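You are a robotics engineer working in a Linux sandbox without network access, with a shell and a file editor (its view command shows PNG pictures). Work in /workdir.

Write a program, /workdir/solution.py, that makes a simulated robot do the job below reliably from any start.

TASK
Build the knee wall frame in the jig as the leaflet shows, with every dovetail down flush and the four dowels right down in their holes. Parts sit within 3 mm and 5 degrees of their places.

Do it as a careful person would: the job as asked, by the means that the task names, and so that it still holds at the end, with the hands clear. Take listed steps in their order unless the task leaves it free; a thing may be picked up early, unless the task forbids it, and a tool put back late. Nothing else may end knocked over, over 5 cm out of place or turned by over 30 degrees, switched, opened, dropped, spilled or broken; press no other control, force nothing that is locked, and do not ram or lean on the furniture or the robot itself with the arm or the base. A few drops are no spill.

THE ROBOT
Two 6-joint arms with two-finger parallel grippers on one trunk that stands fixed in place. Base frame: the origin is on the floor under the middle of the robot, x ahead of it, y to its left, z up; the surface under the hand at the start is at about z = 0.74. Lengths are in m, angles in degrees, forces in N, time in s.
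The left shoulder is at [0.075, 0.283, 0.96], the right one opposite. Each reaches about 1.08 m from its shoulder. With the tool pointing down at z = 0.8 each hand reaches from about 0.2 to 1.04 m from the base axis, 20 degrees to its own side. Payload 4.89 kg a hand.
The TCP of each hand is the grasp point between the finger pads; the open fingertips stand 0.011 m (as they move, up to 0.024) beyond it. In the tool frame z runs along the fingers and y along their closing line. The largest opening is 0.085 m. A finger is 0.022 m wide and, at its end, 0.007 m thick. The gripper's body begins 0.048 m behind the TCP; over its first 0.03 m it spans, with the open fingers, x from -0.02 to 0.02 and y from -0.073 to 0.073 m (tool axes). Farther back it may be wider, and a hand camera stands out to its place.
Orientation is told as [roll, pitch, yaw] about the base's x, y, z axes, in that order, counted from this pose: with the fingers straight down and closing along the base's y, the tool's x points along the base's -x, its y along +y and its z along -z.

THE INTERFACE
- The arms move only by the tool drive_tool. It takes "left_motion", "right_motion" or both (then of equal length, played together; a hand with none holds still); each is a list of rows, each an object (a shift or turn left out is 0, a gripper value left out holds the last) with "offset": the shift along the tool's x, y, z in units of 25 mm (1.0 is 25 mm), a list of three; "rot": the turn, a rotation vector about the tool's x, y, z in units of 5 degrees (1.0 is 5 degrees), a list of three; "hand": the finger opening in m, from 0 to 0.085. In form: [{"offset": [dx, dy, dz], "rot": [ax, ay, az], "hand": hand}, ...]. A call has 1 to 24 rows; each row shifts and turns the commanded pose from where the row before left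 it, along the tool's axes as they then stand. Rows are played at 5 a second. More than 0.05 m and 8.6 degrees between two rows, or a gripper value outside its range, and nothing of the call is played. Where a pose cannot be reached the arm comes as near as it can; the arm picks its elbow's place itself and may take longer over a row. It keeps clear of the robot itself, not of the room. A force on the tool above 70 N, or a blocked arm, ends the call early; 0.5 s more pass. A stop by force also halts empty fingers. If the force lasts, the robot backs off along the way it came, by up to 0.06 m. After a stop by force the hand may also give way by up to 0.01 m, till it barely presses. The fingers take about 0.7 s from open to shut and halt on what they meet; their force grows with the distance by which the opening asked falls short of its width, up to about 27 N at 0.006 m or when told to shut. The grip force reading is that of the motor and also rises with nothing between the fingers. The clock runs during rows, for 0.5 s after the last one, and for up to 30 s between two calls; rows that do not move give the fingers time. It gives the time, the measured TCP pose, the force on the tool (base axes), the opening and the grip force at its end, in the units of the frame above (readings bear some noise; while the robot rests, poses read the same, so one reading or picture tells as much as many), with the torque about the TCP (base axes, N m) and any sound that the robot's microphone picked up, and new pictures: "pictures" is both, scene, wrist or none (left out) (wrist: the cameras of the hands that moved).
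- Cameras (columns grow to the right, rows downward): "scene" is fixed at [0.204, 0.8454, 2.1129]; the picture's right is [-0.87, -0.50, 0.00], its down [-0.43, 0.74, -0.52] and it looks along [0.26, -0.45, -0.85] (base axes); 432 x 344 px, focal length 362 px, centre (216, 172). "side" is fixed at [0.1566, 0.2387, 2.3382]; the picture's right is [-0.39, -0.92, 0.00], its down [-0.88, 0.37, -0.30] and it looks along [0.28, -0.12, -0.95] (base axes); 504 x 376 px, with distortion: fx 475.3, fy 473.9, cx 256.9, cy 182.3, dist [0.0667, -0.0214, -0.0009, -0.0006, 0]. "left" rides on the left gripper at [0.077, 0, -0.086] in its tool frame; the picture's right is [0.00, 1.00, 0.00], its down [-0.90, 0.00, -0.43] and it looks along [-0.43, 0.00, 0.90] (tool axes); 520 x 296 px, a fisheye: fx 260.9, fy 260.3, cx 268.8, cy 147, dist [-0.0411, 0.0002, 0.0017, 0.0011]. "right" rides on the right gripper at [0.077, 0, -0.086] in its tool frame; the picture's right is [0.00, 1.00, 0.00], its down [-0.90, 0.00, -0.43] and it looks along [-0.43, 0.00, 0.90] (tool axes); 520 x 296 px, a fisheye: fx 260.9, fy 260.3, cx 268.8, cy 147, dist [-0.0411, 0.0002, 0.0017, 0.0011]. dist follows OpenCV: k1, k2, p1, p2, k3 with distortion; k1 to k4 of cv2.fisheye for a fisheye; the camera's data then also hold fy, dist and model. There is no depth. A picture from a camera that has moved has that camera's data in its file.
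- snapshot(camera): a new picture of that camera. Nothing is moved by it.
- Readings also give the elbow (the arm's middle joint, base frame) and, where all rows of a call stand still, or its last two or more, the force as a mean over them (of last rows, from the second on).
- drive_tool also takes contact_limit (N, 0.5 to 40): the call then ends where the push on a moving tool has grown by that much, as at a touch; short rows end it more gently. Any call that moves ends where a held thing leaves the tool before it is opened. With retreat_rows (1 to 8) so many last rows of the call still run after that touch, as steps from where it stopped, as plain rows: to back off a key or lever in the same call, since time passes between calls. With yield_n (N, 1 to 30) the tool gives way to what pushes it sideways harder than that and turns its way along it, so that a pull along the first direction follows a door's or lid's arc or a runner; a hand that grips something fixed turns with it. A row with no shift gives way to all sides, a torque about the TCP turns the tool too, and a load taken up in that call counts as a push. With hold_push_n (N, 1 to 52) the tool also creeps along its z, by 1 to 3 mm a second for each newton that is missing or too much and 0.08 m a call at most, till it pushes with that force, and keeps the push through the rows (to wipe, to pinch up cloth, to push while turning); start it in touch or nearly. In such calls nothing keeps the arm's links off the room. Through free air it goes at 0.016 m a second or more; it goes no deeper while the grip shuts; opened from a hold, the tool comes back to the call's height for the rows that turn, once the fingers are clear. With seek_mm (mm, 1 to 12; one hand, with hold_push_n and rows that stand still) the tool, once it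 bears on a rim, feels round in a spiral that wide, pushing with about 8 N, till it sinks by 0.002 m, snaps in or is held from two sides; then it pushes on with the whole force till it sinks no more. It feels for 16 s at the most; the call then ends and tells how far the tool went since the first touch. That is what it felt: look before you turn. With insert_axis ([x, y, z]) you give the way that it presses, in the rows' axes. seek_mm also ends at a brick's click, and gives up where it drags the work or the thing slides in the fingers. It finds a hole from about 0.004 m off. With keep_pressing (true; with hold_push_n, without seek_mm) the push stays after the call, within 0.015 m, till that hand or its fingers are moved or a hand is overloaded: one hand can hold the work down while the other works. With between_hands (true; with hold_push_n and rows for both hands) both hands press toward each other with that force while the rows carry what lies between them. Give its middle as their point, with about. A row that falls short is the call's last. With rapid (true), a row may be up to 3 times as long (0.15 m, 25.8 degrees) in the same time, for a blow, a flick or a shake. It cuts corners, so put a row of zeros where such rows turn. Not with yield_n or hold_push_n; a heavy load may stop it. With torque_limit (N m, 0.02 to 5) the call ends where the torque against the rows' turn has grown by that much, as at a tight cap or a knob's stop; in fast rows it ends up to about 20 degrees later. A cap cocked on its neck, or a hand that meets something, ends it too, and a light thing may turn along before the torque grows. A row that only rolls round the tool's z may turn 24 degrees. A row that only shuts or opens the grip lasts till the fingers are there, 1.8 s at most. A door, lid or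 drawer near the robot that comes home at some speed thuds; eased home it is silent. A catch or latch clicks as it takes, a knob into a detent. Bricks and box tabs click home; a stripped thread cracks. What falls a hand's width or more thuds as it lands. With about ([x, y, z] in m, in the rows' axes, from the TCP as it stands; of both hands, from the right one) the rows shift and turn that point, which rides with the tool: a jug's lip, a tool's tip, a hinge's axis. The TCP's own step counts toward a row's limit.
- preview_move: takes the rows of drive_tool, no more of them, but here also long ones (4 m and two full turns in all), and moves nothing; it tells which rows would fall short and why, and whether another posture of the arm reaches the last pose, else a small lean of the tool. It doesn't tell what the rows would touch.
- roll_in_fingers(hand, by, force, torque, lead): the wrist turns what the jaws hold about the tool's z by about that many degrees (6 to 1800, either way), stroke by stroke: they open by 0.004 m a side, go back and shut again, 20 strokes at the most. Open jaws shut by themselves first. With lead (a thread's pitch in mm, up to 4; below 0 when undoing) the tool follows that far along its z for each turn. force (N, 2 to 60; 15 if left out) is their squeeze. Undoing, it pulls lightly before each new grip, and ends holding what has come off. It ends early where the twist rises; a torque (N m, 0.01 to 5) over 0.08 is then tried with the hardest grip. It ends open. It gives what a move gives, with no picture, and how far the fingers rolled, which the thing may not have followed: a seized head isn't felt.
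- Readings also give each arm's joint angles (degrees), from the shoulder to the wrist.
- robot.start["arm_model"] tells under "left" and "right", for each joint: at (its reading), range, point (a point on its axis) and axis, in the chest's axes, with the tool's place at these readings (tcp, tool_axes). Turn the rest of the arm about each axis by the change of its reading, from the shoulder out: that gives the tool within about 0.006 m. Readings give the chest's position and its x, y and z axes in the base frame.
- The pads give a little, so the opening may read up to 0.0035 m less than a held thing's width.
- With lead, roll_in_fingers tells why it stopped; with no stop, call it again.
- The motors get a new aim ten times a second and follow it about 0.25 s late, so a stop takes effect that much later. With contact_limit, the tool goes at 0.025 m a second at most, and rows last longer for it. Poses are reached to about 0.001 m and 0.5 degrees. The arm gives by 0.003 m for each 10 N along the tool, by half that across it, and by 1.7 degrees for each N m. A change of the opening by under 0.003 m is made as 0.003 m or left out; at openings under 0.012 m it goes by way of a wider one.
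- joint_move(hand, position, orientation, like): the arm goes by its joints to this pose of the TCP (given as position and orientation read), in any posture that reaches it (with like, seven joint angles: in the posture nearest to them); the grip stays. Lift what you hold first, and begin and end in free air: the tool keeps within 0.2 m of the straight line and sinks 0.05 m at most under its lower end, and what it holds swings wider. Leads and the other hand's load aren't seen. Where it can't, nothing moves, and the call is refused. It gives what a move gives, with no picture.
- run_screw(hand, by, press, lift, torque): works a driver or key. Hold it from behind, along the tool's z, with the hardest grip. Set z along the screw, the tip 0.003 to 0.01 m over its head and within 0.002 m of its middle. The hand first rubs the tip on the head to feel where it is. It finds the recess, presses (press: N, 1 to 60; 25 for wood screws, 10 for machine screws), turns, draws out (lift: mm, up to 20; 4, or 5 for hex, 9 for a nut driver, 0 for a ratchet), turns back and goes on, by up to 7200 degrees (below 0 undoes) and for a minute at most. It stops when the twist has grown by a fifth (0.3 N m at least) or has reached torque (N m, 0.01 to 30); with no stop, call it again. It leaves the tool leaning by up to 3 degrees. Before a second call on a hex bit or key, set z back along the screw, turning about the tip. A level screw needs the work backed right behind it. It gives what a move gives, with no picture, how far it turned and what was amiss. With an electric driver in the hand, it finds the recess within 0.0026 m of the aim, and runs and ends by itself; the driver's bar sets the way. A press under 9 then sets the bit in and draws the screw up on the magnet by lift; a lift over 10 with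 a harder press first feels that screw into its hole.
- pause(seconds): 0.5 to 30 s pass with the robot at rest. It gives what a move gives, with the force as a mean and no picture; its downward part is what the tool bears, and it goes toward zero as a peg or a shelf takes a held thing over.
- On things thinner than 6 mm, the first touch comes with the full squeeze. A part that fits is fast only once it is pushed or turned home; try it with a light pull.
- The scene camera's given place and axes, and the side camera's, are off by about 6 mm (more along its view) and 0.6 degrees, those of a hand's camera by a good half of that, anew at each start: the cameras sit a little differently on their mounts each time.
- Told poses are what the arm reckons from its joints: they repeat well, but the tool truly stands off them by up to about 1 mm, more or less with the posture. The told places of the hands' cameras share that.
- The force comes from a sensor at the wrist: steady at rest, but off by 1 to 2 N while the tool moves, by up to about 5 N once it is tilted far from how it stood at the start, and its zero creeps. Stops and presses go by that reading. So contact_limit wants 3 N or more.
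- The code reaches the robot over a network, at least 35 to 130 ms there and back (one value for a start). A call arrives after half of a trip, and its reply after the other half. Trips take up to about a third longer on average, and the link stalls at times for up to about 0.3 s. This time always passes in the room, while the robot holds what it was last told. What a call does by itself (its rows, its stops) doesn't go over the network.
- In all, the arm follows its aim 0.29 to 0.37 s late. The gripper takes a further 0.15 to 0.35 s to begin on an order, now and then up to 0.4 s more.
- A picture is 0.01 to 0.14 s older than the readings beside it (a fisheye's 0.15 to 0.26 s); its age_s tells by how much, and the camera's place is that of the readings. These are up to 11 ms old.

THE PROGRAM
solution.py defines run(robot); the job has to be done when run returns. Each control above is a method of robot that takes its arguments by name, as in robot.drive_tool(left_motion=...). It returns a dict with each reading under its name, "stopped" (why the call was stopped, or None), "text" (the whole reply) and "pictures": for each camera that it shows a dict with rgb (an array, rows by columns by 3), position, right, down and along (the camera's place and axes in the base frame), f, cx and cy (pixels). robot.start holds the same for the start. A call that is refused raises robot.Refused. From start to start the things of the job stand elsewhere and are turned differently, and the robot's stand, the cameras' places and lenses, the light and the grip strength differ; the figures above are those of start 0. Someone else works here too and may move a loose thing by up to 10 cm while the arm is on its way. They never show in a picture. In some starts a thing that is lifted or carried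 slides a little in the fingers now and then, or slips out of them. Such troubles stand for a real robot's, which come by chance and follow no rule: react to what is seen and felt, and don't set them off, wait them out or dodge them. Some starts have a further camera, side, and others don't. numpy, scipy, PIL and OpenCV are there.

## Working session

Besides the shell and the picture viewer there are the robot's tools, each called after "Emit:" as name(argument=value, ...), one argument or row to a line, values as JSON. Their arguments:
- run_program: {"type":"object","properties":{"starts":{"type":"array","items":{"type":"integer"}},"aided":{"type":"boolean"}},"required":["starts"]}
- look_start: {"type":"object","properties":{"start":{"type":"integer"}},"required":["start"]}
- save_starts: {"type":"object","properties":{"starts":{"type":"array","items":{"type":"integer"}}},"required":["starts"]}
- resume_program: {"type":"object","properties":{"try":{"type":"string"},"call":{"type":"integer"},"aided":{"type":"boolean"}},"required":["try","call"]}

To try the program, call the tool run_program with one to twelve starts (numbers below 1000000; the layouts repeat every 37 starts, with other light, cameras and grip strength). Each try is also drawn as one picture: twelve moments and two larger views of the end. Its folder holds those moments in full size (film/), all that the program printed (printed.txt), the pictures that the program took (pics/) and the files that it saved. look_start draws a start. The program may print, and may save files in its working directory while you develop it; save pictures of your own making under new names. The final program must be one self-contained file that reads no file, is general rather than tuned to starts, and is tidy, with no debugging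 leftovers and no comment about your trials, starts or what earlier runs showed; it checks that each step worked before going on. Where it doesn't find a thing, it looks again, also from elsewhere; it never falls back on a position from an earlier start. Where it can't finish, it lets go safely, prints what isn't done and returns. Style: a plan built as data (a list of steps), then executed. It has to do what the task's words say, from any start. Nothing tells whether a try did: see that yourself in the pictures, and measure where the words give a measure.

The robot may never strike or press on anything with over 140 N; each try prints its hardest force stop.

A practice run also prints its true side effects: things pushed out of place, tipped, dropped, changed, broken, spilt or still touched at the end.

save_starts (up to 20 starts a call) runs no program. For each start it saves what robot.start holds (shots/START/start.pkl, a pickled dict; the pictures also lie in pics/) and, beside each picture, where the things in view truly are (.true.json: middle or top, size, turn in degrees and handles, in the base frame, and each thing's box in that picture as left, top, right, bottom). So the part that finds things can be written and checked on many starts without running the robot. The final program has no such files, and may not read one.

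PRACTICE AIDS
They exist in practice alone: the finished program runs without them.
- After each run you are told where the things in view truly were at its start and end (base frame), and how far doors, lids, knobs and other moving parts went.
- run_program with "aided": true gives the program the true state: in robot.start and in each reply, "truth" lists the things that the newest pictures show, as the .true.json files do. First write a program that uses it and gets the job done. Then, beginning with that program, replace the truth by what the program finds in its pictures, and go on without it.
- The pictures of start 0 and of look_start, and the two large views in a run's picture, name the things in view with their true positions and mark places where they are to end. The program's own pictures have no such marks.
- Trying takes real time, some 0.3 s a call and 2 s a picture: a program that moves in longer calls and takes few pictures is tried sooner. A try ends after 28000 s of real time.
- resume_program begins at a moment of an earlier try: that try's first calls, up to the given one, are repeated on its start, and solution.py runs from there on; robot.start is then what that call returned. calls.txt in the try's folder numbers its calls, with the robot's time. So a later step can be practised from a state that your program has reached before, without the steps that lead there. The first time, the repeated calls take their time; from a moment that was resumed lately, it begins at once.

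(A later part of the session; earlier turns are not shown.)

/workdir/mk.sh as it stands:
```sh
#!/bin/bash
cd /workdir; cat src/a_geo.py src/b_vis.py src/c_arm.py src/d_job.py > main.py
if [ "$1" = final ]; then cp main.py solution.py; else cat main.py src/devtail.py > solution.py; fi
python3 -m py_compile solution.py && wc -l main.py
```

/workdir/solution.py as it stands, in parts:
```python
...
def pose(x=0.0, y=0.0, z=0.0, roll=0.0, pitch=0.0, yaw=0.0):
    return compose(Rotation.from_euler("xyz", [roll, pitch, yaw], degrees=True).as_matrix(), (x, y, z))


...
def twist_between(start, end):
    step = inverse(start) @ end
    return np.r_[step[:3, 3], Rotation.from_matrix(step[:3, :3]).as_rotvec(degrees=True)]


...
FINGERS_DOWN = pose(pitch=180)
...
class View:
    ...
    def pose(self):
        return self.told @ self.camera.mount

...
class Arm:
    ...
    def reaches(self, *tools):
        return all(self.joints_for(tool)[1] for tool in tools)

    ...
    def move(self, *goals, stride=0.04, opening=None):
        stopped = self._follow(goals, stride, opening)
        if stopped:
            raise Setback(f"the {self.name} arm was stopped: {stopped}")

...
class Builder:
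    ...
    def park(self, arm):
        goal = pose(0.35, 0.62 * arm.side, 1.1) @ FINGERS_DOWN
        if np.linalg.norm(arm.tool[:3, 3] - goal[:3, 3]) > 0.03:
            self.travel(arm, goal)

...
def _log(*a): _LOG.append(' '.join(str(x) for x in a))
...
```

```bash
cd /workdir; cut -c1-260 runs/014_start20/log.txt | grep -v "pic " | head -170
```

```text
   calib [575.0 -0.1 815.0][-0.0 -0.0 0.0] [0.90 0.85] ['[-1.64 -1.25 -0.27 0.49 -0.14 0.14]', '[2.08 0.09 -1.51 0.03 -0.17 -0.08]']
   grey [[128.0, 131.0, 134.0], [118.0, 123.0, 124.0]]
   route dowel right cost 26 open 0.028 grip [-0.0 0.0 1.5][180.0 0.0 180.0] grasp [844.6 -197.5 811.5][0.0 -0.0 0.0] seat [386.0 -161.1 840.0][0.0 0.0 0.0]
#1 r t612 n13 [844.1 -199.7 953.3] [0.1 -0.2 -0.4] F[0.9 0.4 -0.9] T[-0.07 0.14 -0.02] g27.6  
   fit  dowel moved [0.49 0.41 0.00 -0.00 0.00 -0.00] sup [0.98 0.98] [845.1 -197.1 810.0][-0.0 0.0 -0.0] 
#3 r t614 n6 [844.8 -196.7 856.3] [0.0 -0.1 0.1] F[0.1 0.6 -0.4] T[-0.08 0.00 0.00] g27.6  
#4 r t617 n10 [845.1 -196.7 811.2] [0.0 0.0 0.1] F[0.1 0.7 -0.2] T[-0.11 0.00 -0.01] g27.6 {'contact_limit': 8} 
#5 r t619 n2 [845.2 -197.0 811.3] [-0.1 -0.1 0.1] F[0.2 -0.2 -0.4] T[-0.14 0.01 -0.01] g12.0  
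#6 r t621 n5 [845.5 -197.1 841.7] [0.0 0.0 0.1] F[0.5 0.3 -1.0] T[-0.03 0.07 -0.02] g12.0  
#7 r t622 n5 [844.6 -196.6 921.3] [0.0 0.0 0.1] F[-0.2 -0.3 -1.5] T[0.05 -0.02 -0.03] g12.0  
#8 r t625 n11 [674.3 -420.3 916.0] [0.0 -24.9 29.9] F[1.6 0.6 -0.9] T[-0.03 0.19 0.02] g12.0  
#9 r t627 n4 [675.2 -420.4 816.3] [-0.1 -25.4 30.0] F[1.9 0.8 0.0] T[-0.09 0.27 0.01] g12.0  
#10 r t628 n2 [675.3 -420.5 816.2] [-0.1 -25.4 30.0] F[1.7 0.8 -0.5] T[-0.08 0.20 0.01] g28.4  
#11 r t631 n10 [622.7 -450.3 943.0] [-0.1 -25.4 30.0] F[2.4 1.2 -1.3] T[-0.10 0.26 0.01] g28.4  
   SITE [675.6 -420.2 815.1]
#12 r t637 n24 [707.6 -401.8 959.1] [-0.1 -1.1 -142.6] F[-0.1 -0.1 -1.6] T[0.00 -0.03 -0.01] g85.2  
#13 r t638 n2 [710.8 -399.6 960.1] [0.0 -0.3 -149.8] F[0.7 0.1 -0.1] T[-0.03 0.09 -0.01] g85.2  
#15 r t641 n8 [682.5 -381.1 960.1] [0.0 0.1 -100.3] F[0.5 1.0 -0.9] T[-0.13 0.06 -0.01] g85.2  
#17 r t644 n8 [649.9 -389.6 960.1] [0.2 0.1 -49.8] F[0.8 0.6 -0.9] T[-0.08 0.11 -0.01] g85.2  
#19 r t648 n8 [635.3 -420.5 959.5] [0.1 0.0 0.0] F[0.4 1.0 -1.3] T[-0.15 0.08 -0.02] g85.2  
#21 r t651 n8 [650.0 -450.3 960.7] [-0.1 0.2 49.9] F[-0.1 0.2 0.1] T[-0.03 -0.01 -0.02] g85.2  
#23 r t654 n8 [682.1 -460.3 960.1] [0.2 0.1 99.8] F[-0.1 0.6 -0.6] T[-0.09 -0.01 -0.02] g85.2  
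#25 r t657 n8 [710.3 -439.6 960.1] [-0.1 0.0 150.2] F[-0.2 0.5 -0.5] T[-0.08 -0.03 -0.01] g85.2  
   found dowel/lying[661.6 -425.9 752.0][0.0 0.0 27.4][1.00 1.00] unknown [] missing []
   SLIDE
   route dowel/lying right cost 13 open 0 grip [0.0 0.0 25.0][180.0 0.0 180.0] grasp [661.6 -425.9 777.0][0.0 0.0 27.4] seat [706.0 -402.9 752.0][0.0 0.0 27.4]
#27 r t664 n18 [661.3 -425.8 917.6] [-0.3 0.0 27.7] F[1.2 1.3 -0.3] T[-0.18 0.17 -0.01] g0.0  
   fit  dowel moved [0.34 0.13 -0.00 0.00 0.00 -0.46] sup [0.99 0.99] [661.8 -425.6 752.0][-0.0 0.0 26.9] 
#29 r t667 n6 [662.1 -425.8 822.1] [0.2 -0.3 26.8] F[1.0 0.2 0.1] T[-0.03 0.15 0.00] g0.0  
#30 r t670 n11 [662.2 -425.9 777.2] [-0.1 0.1 26.8] F[0.7 -0.4 -0.9] T[0.05 0.10 -0.01] g0.0 {'contact_limit': 8} 
#31 r t671 n8 [662.0 -425.9 775.6] [-0.1 0.1 26.8] F[0.6 0.3 0.2] T[-0.03 0.07 0.00] g0.0 {'contact_limit': 3} stopped in row 4 (right hand): the force on the tool changed by as much as was asked; the commanded pose now lies on the row's line, as far along as 
#32 r t675 n13 [706.5 -402.8 774.1] [-0.1 0.2 26.8] F[0.3 0.9 0.7] T[-0.13 0.02 -0.02] g0.0 {'contact_limit': 15} 
#33 r t676 n2 [706.5 -403.0 774.1] [-0.1 0.1 26.8] F[0.1 1.1 0.0] T[-0.15 0.01 -0.02] g0.0  
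#34 r t678 n7 [706.3 -403.0 833.3] [-0.1 0.1 26.8] F[0.0 0.0 -0.6] T[0.01 0.01 -0.02] g0.0  
   SITE [706.0 -402.9 752.0]
#35 r t680 n5 [706.6 -402.7 930.7] [-0.1 0.1 26.8] F[1.4 0.5 -0.4] T[-0.06 0.20 -0.02] g0.0  
#36 r t685 n24 [741.1 -383.2 959.4] [-0.4 -0.1 -149.7] F[0.5 -0.1 -0.2] T[0.00 0.07 0.00] g85.2  
#37 r t686 n1 [741.1 -383.2 959.1] [-0.4 -0.1 -149.6] F[0.2 0.1 0.1] T[-0.03 0.02 0.00] g85.2  
#39 r t689 n8 [712.6 -362.8 960.1] [0.2 -0.3 -100.2] F[0.5 0.4 0.0] T[-0.05 0.07 -0.02] g85.2  
#41 r t693 n8 [680.3 -372.0 960.1] [0.2 0.0 -49.9] F[0.3 0.7 0.2] T[-0.09 0.04 -0.02] g85.2  
#43 r t696 n8 [666.3 -403.7 959.5] [0.0 -0.1 0.1] F[0.6 1.1 0.3] T[-0.15 0.10 -0.01] g85.2  
#45 r t699 n8 [679.7 -433.0 960.2] [0.3 0.0 50.0] F[0.6 1.0 -0.4] T[-0.15 0.09 0.00] g85.2  
#47 r t702 n8 [712.9 -442.8 960.7] [-0.2 0.1 99.9] F[0.3 0.0 -1.4] T[0.00 0.05 -0.02] g85.2  
#49 r t706 n8 [740.2 -422.6 960.1] [0.1 -0.1 150.2] F[0.6 -0.2 0.0] T[0.03 0.09 -0.01] g85.2  
   found dowel/lying[666.7 -421.8 752.0][-0.0 -0.0 26.3][1.00 1.00] unknown [] missing []
   SLIDE
   route dowel/lying right cost 24 open 0 grip [0.7 0.0 27.2][-180.0 -12.0 -180.0] grasp [662.2 -424.0 778.8][-0.0 -12.0 26.3] seat [621.8 -443.9 752.0][-0.0 -0.0 26.3]
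#51 r t713 n18 [636.6 -436.9 915.7] [-0.1 -12.3 26.1] F[0.6 1.1 -0.6] T[-0.12 0.09 -0.03] g0.0  
   fit  dowel moved [0.39 0.32 -0.00 0.00 0.00 0.09] sup [0.99 0.99] [666.9 -421.3 752.0][-0.0 0.0 26.4] 
#53 r t716 n6 [653.6 -427.2 822.2] [0.1 -11.9 26.7] F[0.8 0.5 -0.7] T[-0.07 0.10 0.00] g0.0  
#54 r t719 n10 [662.7 -424.4 779.1] [0.1 -11.9 26.2] F[1.7 0.7 0.1] T[-0.10 0.25 0.00] g0.0 {'contact_limit': 8} 
#55 r t721 n8 [662.6 -424.4 777.2] [0.1 -11.9 26.2] F[1.0 0.2 0.7] T[0.00 0.13 0.01] g0.0 {'contact_limit': 3} stopped in row 6 (right hand): the force on the tool changed by as much as was asked; the commanded pose now lies on the row's line, as far along as 
#56 r t724 n13 [618.2 -446.2 775.0] [0.1 -11.9 26.2] F[0.6 0.3 -1.1] T[-0.01 0.07 0.00] g0.0 {'contact_limit': 15} 
#57 r t725 n2 [618.2 -446.1 775.0] [0.1 -11.9 26.2] F[0.6 0.2 -0.7] T[-0.01 0.07 -0.01] g0.0  
#58 r t727 n7 [606.9 -451.7 834.4] [0.1 -11.9 26.2] F[0.7 0.2 -0.4] T[-0.01 0.10 -0.02] g0.0  
   SITE [621.8 -443.9 752.0]
#59 r t729 n5 [597.1 -456.2 929.6] [0.1 -11.9 26.2] F[1.1 0.6 -0.2] T[-0.07 0.15 -0.01] g0.0  
#60 r t734 n24 [656.9 -423.7 959.9] [0.0 -0.2 -149.9] F[0.2 0.2 -0.2] T[-0.04 0.04 -0.02] g85.2  
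#61 r t735 n1 [656.8 -423.8 959.9] [0.0 -0.2 -149.8] F[0.1 0.0 -0.2] T[-0.01 0.01 -0.02] g85.2  
#63 r t739 n8 [629.0 -404.1 959.7] [0.4 0.0 -100.3] F[1.2 -0.2 0.2] T[0.04 0.17 -0.01] g85.2  
#65 r t742 n8 [596.1 -413.8 960.4] [0.2 0.1 -50.0] F[0.3 0.4 -0.5] T[-0.06 0.04 -0.02] g85.2  
#67 r t745 n8 [581.7 -443.6 959.7] [-0.4 0.3 0.4] F[0.5 1.0 -0.1] T[-0.15 0.10 0.00] g85.2  
#69 r t748 n8 [596.2 -474.9 959.8] [0.4 -0.2 49.8] F[0.6 0.2 -0.5] T[-0.04 0.09 -0.02] g85.2  
#71 r t752 n8 [628.7 -482.9 960.0] [0.0 0.1 100.0] F[-0.1 1.2 0.0] T[-0.17 0.00 -0.02] g85.2  
#73 r t755 n8 [656.8 -464.4 960.4] [-0.2 0.2 150.2] F[-0.4 1.0 -0.2] T[-0.15 -0.06 -0.01] g85.2  
   found dowel/lying[663.5 -422.5 752.0][0.0 -0.0 -152.7][1.00 1.00] unknown [] missing []
   ASIDE
   route dowel/lying right cost 65 open 0.081 grip [-7.0 -0.0 6.6][-180.0 0.0 -90.0] grasp [660.3 -416.3 758.6][-0.0 -0.0 -62.7] seat [400.0 -303.0 752.0][0.0 0.0 0.0]
#75 r t764 n24 [659.6 -424.1 909.5] [-0.2 0.2 -26.3] F[0.8 0.4 0.0] T[-0.07 0.11 -0.01] g81.2  
#76 r t765 n6 [660.3 -415.8 899.2] [-0.2 0.1 -62.6] F[0.0 0.2 -0.4] T[-0.03 0.00 -0.01] g81.2  
   fit  dowel moved [-0.26 0.11 -0.00 0.00 0.00 0.06] sup [0.99 0.99] [663.7 -422.5 752.0][-0.0 -0.0 -152.7] 
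#78 r t768 n6 [660.2 -415.8 803.3] [0.0 -0.3 -63.0] F[0.3 0.6 0.3] T[-0.09 0.04 0.00] g81.2  
#79 r t771 n10 [660.3 -416.4 758.1] [0.0 -0.2 -63.0] F[1.0 0.1 -0.6] T[-0.01 0.15 0.00] g81.2 {'contact_limit': 8} 
#80 r t773 n2 [660.9 -416.6 758.7] [-0.2 0.0 -62.9] F[0.0 0.6 -0.3] T[-0.09 0.01 -0.01] g64.8  
#81 r t775 n5 [660.8 -416.4 788.6] [-0.2 0.0 -62.9] F[1.1 0.5 -0.4] T[-0.07 0.15 -0.02] g64.8  
#82 r t777 n6 [660.2 -417.0 873.3] [-0.2 0.0 -62.9] F[0.2 0.9 -0.6] T[-0.12 0.02 -0.01] g64.8  
#83 r t782 n22 [399.9 -310.7 873.1] [-0.2 -0.3 90.1] F[0.7 0.5 -1.1] T[-0.06 0.10 -0.01] g64.8  
   fit held dowel moved [-0.03 0.16 1.37 0.01 0.03 -0.02] sup [0.94 0.45] [400.0 -304.0 867.8][0.3 -0.2 -0.0] tool [-6.7 0.0 5.3][-180.0 -0.0 -90.0]
   fit held dowel moved [-0.03 0.11 -0.07 0.00 0.03 -0.02] sup [0.96 0.45] [400.0 -304.0 867.9][0.3 -0.2 -0.0] tool [-6.7 0.0 5.3][-180.0 -0.0 -90.0]
   fit held dowel moved [-0.68 0.96 -1.07 0.04 0.11 -0.03] sup [0.97 0.72] [399.3 -301.6 866.2][-9.7 -0.1 -0.1] tool [-9.0 0.7 7.0][170.0 -0.1 -89.9]
#85 r t785 n4 [399.4 -309.6 828.8] [0.2 0.2 90.0] F[-0.2 1.1 -0.2] T[-0.17 -0.02 0.00] g64.8  
#86 r t790 n24 [399.5 -309.7 759.3] [-0.4 -0.1 90.0] F[0.6 0.2 0.3] T[-0.05 0.10 0.00] g64.8 {'contact_limit': 5} 
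#87 r t791 n3 [400.0 -309.8 758.1] [-0.3 -0.1 90.0] F[1.5 0.3 2.1] T[-0.08 0.14 0.00] g64.8 {'contact_limit': 5} stopped in row 3 (right hand): the force on the tool passed its limit at 70 N (the readings are from after the stop); the commanded pose is now the
   fit held dowel moved [-0.01 0.11 0.48 0.00 0.04 -0.04] sup [0.92 0.45] [399.9 -303.0 753.3][0.1 -0.4 -0.0] tool [-6.8 0.0 4.8][-180.0 -0.0 -90.0]
   fit held dowel moved [-0.00 0.11 -0.02 0.00 0.03 -0.04] sup [0.92 0.45] [399.9 -303.0 753.3][0.1 -0.4 -0.0] tool [-6.8 -0.0 4.9][-180.0 -0.0 -90.0]
   fit held dowel moved [-0.50 -0.03 -0.04 -0.00 0.01 0.00] sup [0.94 0.45] [399.4 -300.9 751.9][-7.9 -0.4 -0.0] tool [-8.9 0.5 6.2][172.0 -0.0 -90.0]
#89 r t794 n2 [399.9 -309.8 758.1] [-0.4 -0.1 90.0] F[-0.2 0.2 -0.1] T[-0.05 -0.02 -0.02] g81.6  
#90 r t796 n8 [399.4 -309.5 897.9] [-0.4 -0.1 90.0] F[0.4 -0.3 -0.4] T[0.03 0.06 -0.02] g81.6  
   SITE [399.9 -303.0 753.3]
#91 r t798 n3 [399.4 -309.8 930.2] [-0.4 -0.1 90.0] F[-0.1 0.8 -0.6] T[-0.12 -0.02 -0.03] g81.6  
#92 r t803 n24 [424.4 -289.7 951.5] [-0.3 -0.1 -84.5] F[0.4 -0.4 0.4] T[0.03 0.05 -0.02] g85.2  
#93 r t806 n10 [434.4 -283.1 959.9] [-0.3 -0.1 -149.8] F[0.5 -0.5 -0.6] T[0.05 0.07 -0.02] g85.2  
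#95 r t809 n8 [406.6 -263.4 959.3] [0.2 -0.1 -100.2] F[0.8 0.7 -0.2] T[-0.10 0.11 0.00] g85.2  
#97 r t812 n8 [374.5 -272.7 960.4] [-0.1 0.0 -49.9] F[0.7 0.4 -0.2] T[-0.05 0.09 -0.02] g85.2  
#99 r t816 n8 [359.7 -302.9 959.5] [0.3 0.1 -0.3] F[0.3 0.0 -0.2] T[-0.01 0.05 -0.01] g85.2  
#101 r t819 n8 [374.2 -333.1 960.3] [-0.4 -0.2 50.0] F[0.2 1.2 0.4] T[-0.17 0.04 -0.02] g85.2  
#103 r t822 n8 [406.6 -342.6 959.4] [0.3 0.1 99.9] F[-0.1 0.9 -0.3] T[-0.13 -0.02 -0.02] g85.2  
#105 r t825 n8 [434.5 -322.9 960.5] [0.1 0.1 150.0] F[-0.3 0.2 -0.2] T[-0.05 -0.06 -0.01] g85.2  
   found dowel/lying[399.8 -302.8 752.0][0.0 0.0 0.5][1.00 1.00] unknown [] missing []
== dowel at (-0.189, -0.161) in the jig
   route dowel/lying left cost 33 open 0.028 grip [-12.9 0.0 12.9][180.0 -35.0 180.0] grasp [364.1 -303.1 763.9][-0.0 55.0 -179.5] seat [386.0 -161.1 840.0][0.0 0.0 0.0]
#107 r t833 n21 [351.6 -620.5 1099.3] [0.0 0.1 0.2] F[0.4 1.2 0.3] T[-0.18 0.06 -0.01] g85.2  
#108 l t838 n24 [275.0 -71.6 907.7] [0.1 41.3 -134.0] F[-1.0 -0.4 -1.4] T[0.10 -0.24 -0.05] g27.6  
#109 l t839 n3 [275.0 -71.6 907.7] [0.1 41.3 -133.9] F[-0.9 -0.4 -1.0] T[0.08 -0.20 -0.05] g27.6  
   fit  dowel moved [-0.04 0.23 -0.00 0.00 0.00 -0.68] sup [0.98 0.98] [399.8 -302.6 752.0][-0.0 0.0 -0.2] 
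#111 l t841 n15 [275.0 -71.6 907.7] [0.1 41.3 -133.9] F[-0.5 -0.5 -1.1] T[0.09 -0.16 -0.01] g27.6  
#112 l t842 n15 [275.0 -71.6 907.7] [0.1 41.3 -133.9] F[-0.6 0.0 -1.1] T[0.04 -0.18 -0.06] g27.6  
#113 l t842 n15 [275.0 -71.6 907.7] [0.1 41.3 -133.9] F[-1.0 -0.4 -1.1] T[0.08 -0.23 -0.06] g27.6  
!! Setback: the left arm does not get to its goal.
== dowel at (-0.189, -0.161) in the jig
   route dowel/lying left cost 33 open 0.028 grip [-12.9 0.0 12.9][180.0 -35.0 180.0] grasp [364.1 -302.5 763.9][0.0 55.0 179.8] seat [386.0 -161.1 840.0][0.0 0.0 0.0]
#114 l t844 n3 [275.0 -71.6 907.7] [0.1 41.3 -133.9] F[-0.8 -0.5 -0.9] T[0.08 -0.18 -0.03] g27.6  
#115 l t844 n8 [275.0 -71.6 907.7] [0.1 41.3 -133.9] F[-0.9 -0.4 -1.5] T[0.12 -0.23 -0.04] g27.6  
   fit  dowel moved [-0.09 -0.54 -0.00 -0.00 0.00 2.70] sup [0.98 0.98] [399.7 -303.1 752.0][0.0 0.0 2.5] 
#117 l t846 n15 [275.0 -71.6 907.7] [0.1 41.3 -133.9] F[-0.6 -0.4 -1.0] T[0.07 -0.17 -0.03] g27.6  
#118 l t847 n15 [275.0 -71.6 907.7] [0.1 41.3 -133.9] F[-0.9 -0.6 -1.1] T[0.11 -0.21 -0.04] g27.6  
#119 l t848 n15 [275.0 -71.6 907.7] [0.1 41.3 -133.9] F[-0.8 -0.1 -1.2] T[0.06 -0.21 -0.06] g27.6  
!! Setback: the left arm does not get to its goal.
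== dowel at (-0.189, -0.161) in the jig
   route dowel/lying left cost 33 open 0.028 grip [-12.9 0.0 12.9][180.0 -35.0 180.0] grasp [364.0 -304.7 763.9][-0.0 55.0 -177.5] seat [386.0 -161.1 840.0][0.0 0.0 0.0]
#120 l t849 n3 [275.0 -71.6 907.7] [0.1 41.3 -133.9] F[-0.6 -0.6 -1.3] T[0.11 -0.19 -0.01] g27.6  
#121 l t850 n8 [275.0 -71.6 907.7] [0.1 41.3 -133.9] F[-0.8 -0.4 -1.1] T[0.08 -0.20 -0.03] g27.6  
   fit  dowel moved [0.12 0.70 -0.00 0.00 0.00 -3.33] sup [0.98 0.98] [399.8 -302.4 752.0][-0.0 0.0 -0.8] 
#123 l t852 n15 [275.0 -71.6 907.7] [0.1 41.3 -133.9] F[-0.7 -0.4 -1.1] T[0.09 -0.19 -0.03] g27.6  
#124 l t853 n15 [275.0 -71.6 907.7] [0.1 41.3 -133.9] F[-1.0 -0.2 -1.1] T[0.06 -0.22 -0.07] g27.6  
#125 l t854 n15 [275.0 -71.6 907.7] [0.1 41.3 -133.9] F[-0.8 -0.4 -1.0] T[0.08 -0.19 -0.04] g27.6  
!! Setback: the left arm does not get to its goal.
== dowel at (-0.189, -0.161) in the jig
   route dowel/lying left cost 33 open 0.028 grip [-12.7 0.0 15.5][180.0 -45.0 180.0] grasp [365.3 -301.9 766.0][0.0 45.0 179.2] seat [386.0 -161.1 840.0][0.0 0.0 0.0]
#126 l t855 n3 [275.0 -71.6 907.7] [0.1 41.3 -133.9] F[-0.6 -0.4 -1.4] T[0.10 -0.19 -0.03] g27.6  
#127 l t856 n8 [275.0 -71.6 907.7] [0.1 41.3 -133.9] F[-0.8 -0.3 -1.3] T[0.09 -0.21 -0.04] g27.6  
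   fit  dowel moved [0.46 -0.67 -0.00 -0.00 0.00 2.46] sup [0.98 0.98] [400.2 -303.1 752.0][0.0 0.0 1.6] 
#129 l t857 n15 [275.0 -71.6 907.7] [0.1 41.3 -133.9] F[-0.6 -0.5 -1.1] T[0.11 -0.18 -0.02] g27.6  
#130 l t858 n15 [275.0 -71.6 907.7] [0.1 41.3 -133.9] F[-0.8 -0.2 -1.5] T[0.09 -0.23 -0.06] g27.6  
#131 l t859 n15 [275.0 -71.6 907.7] [0.1 41.3 -133.9] F[-0.8 -0.5 -1.0] T[0.09 -0.20 -0.03] g27.6  
!! Setback: the left arm does not get to its goal.
== dowel at (-0.189, -0.161) in the jig
   route dowel/lying left cost 33 open 0.028 grip [-12.9 0.0 12.9][180.0 -35.0 180.0] grasp [364.6 -304.1 763.9][-0.0 55.0 -178.4] seat [386.0 -161.1 840.0][0.0 0.0 0.0]
#132 l t860 n3 [275.0 -71.6 907.7] [0.1 41.3 -133.9] F[-0.9 -0.2 -1.6] T[0.09 -0.24 -0.07] g27.6  
#133 l t861 n8 [275.0 -71.6 907.7] [0.1 41.3 -133.9] F[-0.5 -0.3 -1.3] T[0.08 -0.18 -0.03] g27.6  
   fit  dowel moved [-0.48 0.79 -0.00 0.00 0.00 -2.59] sup [0.98 0.98] [399.7 -302.3 752.0][-0.0 0.0 -1.0] 
#135 l t863 n15 [275.0 -71.6 907.7] [0.1 41.3 -133.9] F[-0.6 -0.6 -1.2] T[0.11 -0.18 -0.01] g27.6  
#136 l t864 n15 [275.0 -71.6 907.7] [0.1 41.3 -133.9] F[-0.7 -0.3 -1.1] T[0.08 -0.19 -0.04] g27.6  
#137 l t865 n15 [275.0 -71.6 907.7] [0.1 41.3 -133.9] F[-0.7 -0.3 -1.4] T[0.10 -0.20 -0.04] g27.6  
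!! Setback: the left arm does not get to its goal.
!! GAVE UP
!! Not done: dowel at (-0.189, -0.161) in the jig.
cpu 12
```

```bash
cd /workdir; cat > tmp/x2.py <<'EOF'

def _build(s):
    R = s.arms[0].robot; out = []
    for a in s.arms: s.park(a)
    a = s.arms[1]
    a.move(pose(0.55, 0.2, 1.0) @ FINGERS_DOWN)
    first = True
    for z in (0.93, 1.05, 1.18):
      for y in (0.55, 0.4, 0.25, 0.1, -0.05, -0.2, -0.35, -0.5):
        row = ''
        for x in (0.12, 0.17, 0.22, 0.27, 0.32, 0.4):
            tool = pose(x, y, z, pitch=-40) @ FINGERS_DOWN @ pose(z=0.249)
            t = twist_between(a.tool, tool)
            r = R.r.preview_move(left_motion=[{"offset": (t[:3] / 0.025).tolist(), "rot": (t[3:] / 5).tolist()}])
            if first: _log({k: v for k, v in r.items() if k != 'pictures'}); first = False
            _log('P', x, y, z, a.reaches(tool), r['text'][:300].replace('\n', ' '))
Builder.build = _build
EOF
./mk.sh; cat tmp/x2.py >> solution.py
```

```text
1815 main.py
```

Emit:
run_program(
  starts=[20],
)

```text
start 20: the program ran to its end; ended at 27 s after 147 calls; force stops 0; side effects: none; picture: runs/015_start20/film.png
truly, at the start (base frame, m): wall plate middle [0.56, 0.311, 0.772], turned -179.0 degrees; wall plate middle [0.558, -0.317, 0.772], turned -4.0 degrees; end stud middle [0.516, 0.469, 0.772], turned -1.0 degrees; end stud middle [0.543, -0.402, 0.772], turned -2.0 degrees; jamb stud middle [0.536, 0.403, 0.772], turned 2.0 degrees; jamb stud middle [0.476, -0.471, 0.772], turned 1.0 degrees; hatch rail middle [0.491, 0.565, 0.772], turned 154.0 degrees; hatch rail middle [0.485, -0.598, 0.772], turned -4.0 degrees; dovetailed nogging middle [0.77, 0.584, 0.771], turned 143.0 degrees; dovetailed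 nogging middle [0.869, -0.323, 0.771], turned 105.0 degrees; jack stud middle [0.79, 0.403, 0.771], turned -41.0 degrees; jack stud middle [0.751, -0.525, 0.771], turned 37.0 degrees; locating dowel middle [0.845, -0.063, 0.777], turned -90.0 degrees; locating dowel middle [0.845, -0.108, 0.777], turned -90.0 degrees; locating dowel middle [0.845, -0.153, 0.777], turned -90.0 degrees; locating dowel middle [0.845, -0.198, 0.777], turned -90.0 degrees
truly, at the end (base frame, m): wall plate middle [0.56, 0.311, 0.772], turned -179.0 degrees; wall plate middle [0.558, -0.317, 0.772], turned -4.0 degrees; end stud middle [0.516, 0.469, 0.772], turned -1.0 degrees; end stud middle [0.543, -0.402, 0.772], turned -2.0 degrees; jamb stud middle [0.536, 0.403, 0.772], turned 2.0 degrees; jamb stud middle [0.476, -0.471, 0.772], turned 1.0 degrees; hatch rail middle [0.491, 0.565, 0.772], turned 154.0 degrees; hatch rail middle [0.485, -0.598, 0.772], turned -4.0 degrees; dovetailed nogging middle [0.77, 0.584, 0.771], turned 143.0 degrees; dovetailed nogging middle [0.869, -0.323, 0.771], turned 105.0 degrees; jack stud middle [0.79, 0.403, 0.771], turned -41.0 degrees; jack stud middle [0.751, -0.525, 0.771], turned 37.0 degrees; locating dowel middle [0.845, -0.063, 0.777], turned -90.0 degrees; locating dowel middle [0.845, -0.108, 0.777], turned -90.0 degrees; locating dowel middle [0.845, -0.153, 0.777], turned -90.0 degrees; locating dowel middle [0.845, -0.198, 0.777], turned -90.0 degrees
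Not done: wall plate at (+0.181, +0.000) in the jig.
Not done: wall plate at (-0.181, +0.000) in the jig.
Not done: end stud at (+0.000, -0.221) in the jig.
Not done: end stud at (+0.000, +0.221) in the jig.
Not done: jamb stud at (+0.000, -0.101) in the jig.
Not done: jamb stud at (+0.000, +0.101) in the jig.
Not done: nogging at (+0.000, -0.161) in the jig.
Not done: nogging at (+0.000, +0.161) in the jig.
Not done: hatch rail at (+0.088, +0.000) in the jig.
Not done: hatch rail at (-0.088, +0.000) in the jig.
Not done: jack stud at (+0.135, +0.000) in the jig.
Not done: jack stud at (-0.135, +0.000) in the jig.
Not done: dowel at (-0.189, -0.161) in the jig.
Not done: dowel at (+0.189, -0.161) in the jig.
Not done: dowel at (+0.189, +0.161) in the jig.
Not done: dowel at (-0.189, +0.161) in the jig.
```

```bash
cd /workdir; grep -v "^#" runs/015_start20/log.txt | head -3 | cut -c1-900; grep "^P" runs/015_start20/log.txt | awk '{k=$4" "$3; s=($0 ~ /short|near|cannot|not/)?"X":"."; r[k]=r[k]" "s substr($5,1,1); if(!(k in o)){o[k]=++n; ks[n]=k}} END{for(i=1;i<=n;i++) print ks[i], r[ks[i]]}'; grep "^P" runs/015_start20/log.txt | cut -d' ' -f6- | sed 's/[0-9.]\+/N/g' | sort | uniq -c
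```

```text
{'stopped': None, 'text': "left hand would fall short: row 1 (row 1: the arm would meet the robot's body; short by 0.231 m and 19.0 degrees; no clear posture reaches the last pose from here; it does with the tool turned by [-12.0, 0.0, -10.0] degrees about the base axes)", 'left hand would fall short': "row 1 (row 1: the arm would meet the robot's body; short by 0.231 m and 19.0 degrees; no clear posture reaches the last pose from here; it does with the tool turned by [-12.0, 0.0, -10.0] degrees about the base axes)"}
P 0.12 0.55 0.93 False left hand would fall short: row 1 (row 1: the arm would meet the robot's body; short by 0.231 m and 19.0 degrees; no clear posture reaches the last pose from here; it does with the tool turned by [-12.0, 0.0, -10.0] degrees about the base axes)
P 0.17 0.55 0.93 False left hand would fall short: row 1 (row 1: the arm would meet the robot's body; short by 0.197 m and 16.0 degrees; no clear posture reaches the last pose from here; it does with the tool turned by [-12.0, 0.0, -10.0] degrees about the base axes)
0.93 0.55  XF XF XF XF .T .T
0.93 0.4  XF XF XF XF XT .T
0.93 0.25  XF XF XT .T .T .T
0.93 0.1  XT .T .T .T .T .T
0.93 -0.05  XT .T .T .T .T .T
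0.93 -0.2  XT .T .T .T .T .T
0.93 -0.35  XT XT XT XT .T .T
0.93 -0.5  XF XF XF XF XF XF
1.05 0.55  XF XF XF XF .T .T
1.05 0.4  XF XF XF XF .T .T
1.05 0.25  XF XF XF .T .T .T
1.05 0.1  .T .T .T .T .T .T
1.05 -0.05  .T .T .T .T .T .T
1.05 -0.2  .T .T .T .T .T .T
1.05 -0.35  XT XT XT XT .T .T
1.05 -0.5  XF XF XF XF XF XF
1.18 0.55  XT XT .T .T .T .T
1.18 0.4  XF XF XT .T .T .T
1.18 0.25  .T .T .T .T .T .T
1.18 0.1  .T .T .T .T .T .T
1.18 -0.05  .T .T .T .T .T .T
1.18 -0.2  XT XT .T .T .T .T
1.18 -0.35  XT XT XT .T .T .T
1.18 -0.5  XF XF XF XF XF XF
     82 every row is in reach
      5 left hand would fall short: row N (row N: joint N at its end (N is at the shoulder); short by N m and N degrees; no clear posture reaches the last pose from here)
     19 left hand would fall short: row N (row N: the arm would meet the other arm; short by N m and N degrees; no clear posture reaches the last pose from here)
      6 left hand would fall short: row N (row N: the arm would meet the other arm; short by N m and N degrees; no clear posture reaches the last pose from here; it does with the tool turned by [-N, N, -N] degrees about the base axes)
      1 left hand would fall short: row N (row N: the arm would meet the other arm; short by N m and N degrees; no clear posture reaches the last pose from here; it does with the tool turned by [N, N, N] degrees about the base axes)
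      7 left hand would fall short: row N (row N: the arm would meet the robot's body; short by N m and N degrees; another posture of the arm reaches the last pose)
      1 left hand would fall short: row N (row N: the arm would meet the robot's body; short by N m and N degrees; no clear posture reaches the last pose from here)
     15 left hand would fall short: row N (row N: the arm would meet the robot's body; short by N m and N degrees; no clear posture reaches the last pose from here; it does with the tool turned by [-N, N, -N] degrees about the base axes)
      8 left hand would fall short: row N (row N: the arm would meet the robot's body; short by N m and N degrees; no clear posture reaches the last pose from here; it does with the tool turned by [N, N, N] degrees about the base axes)
```

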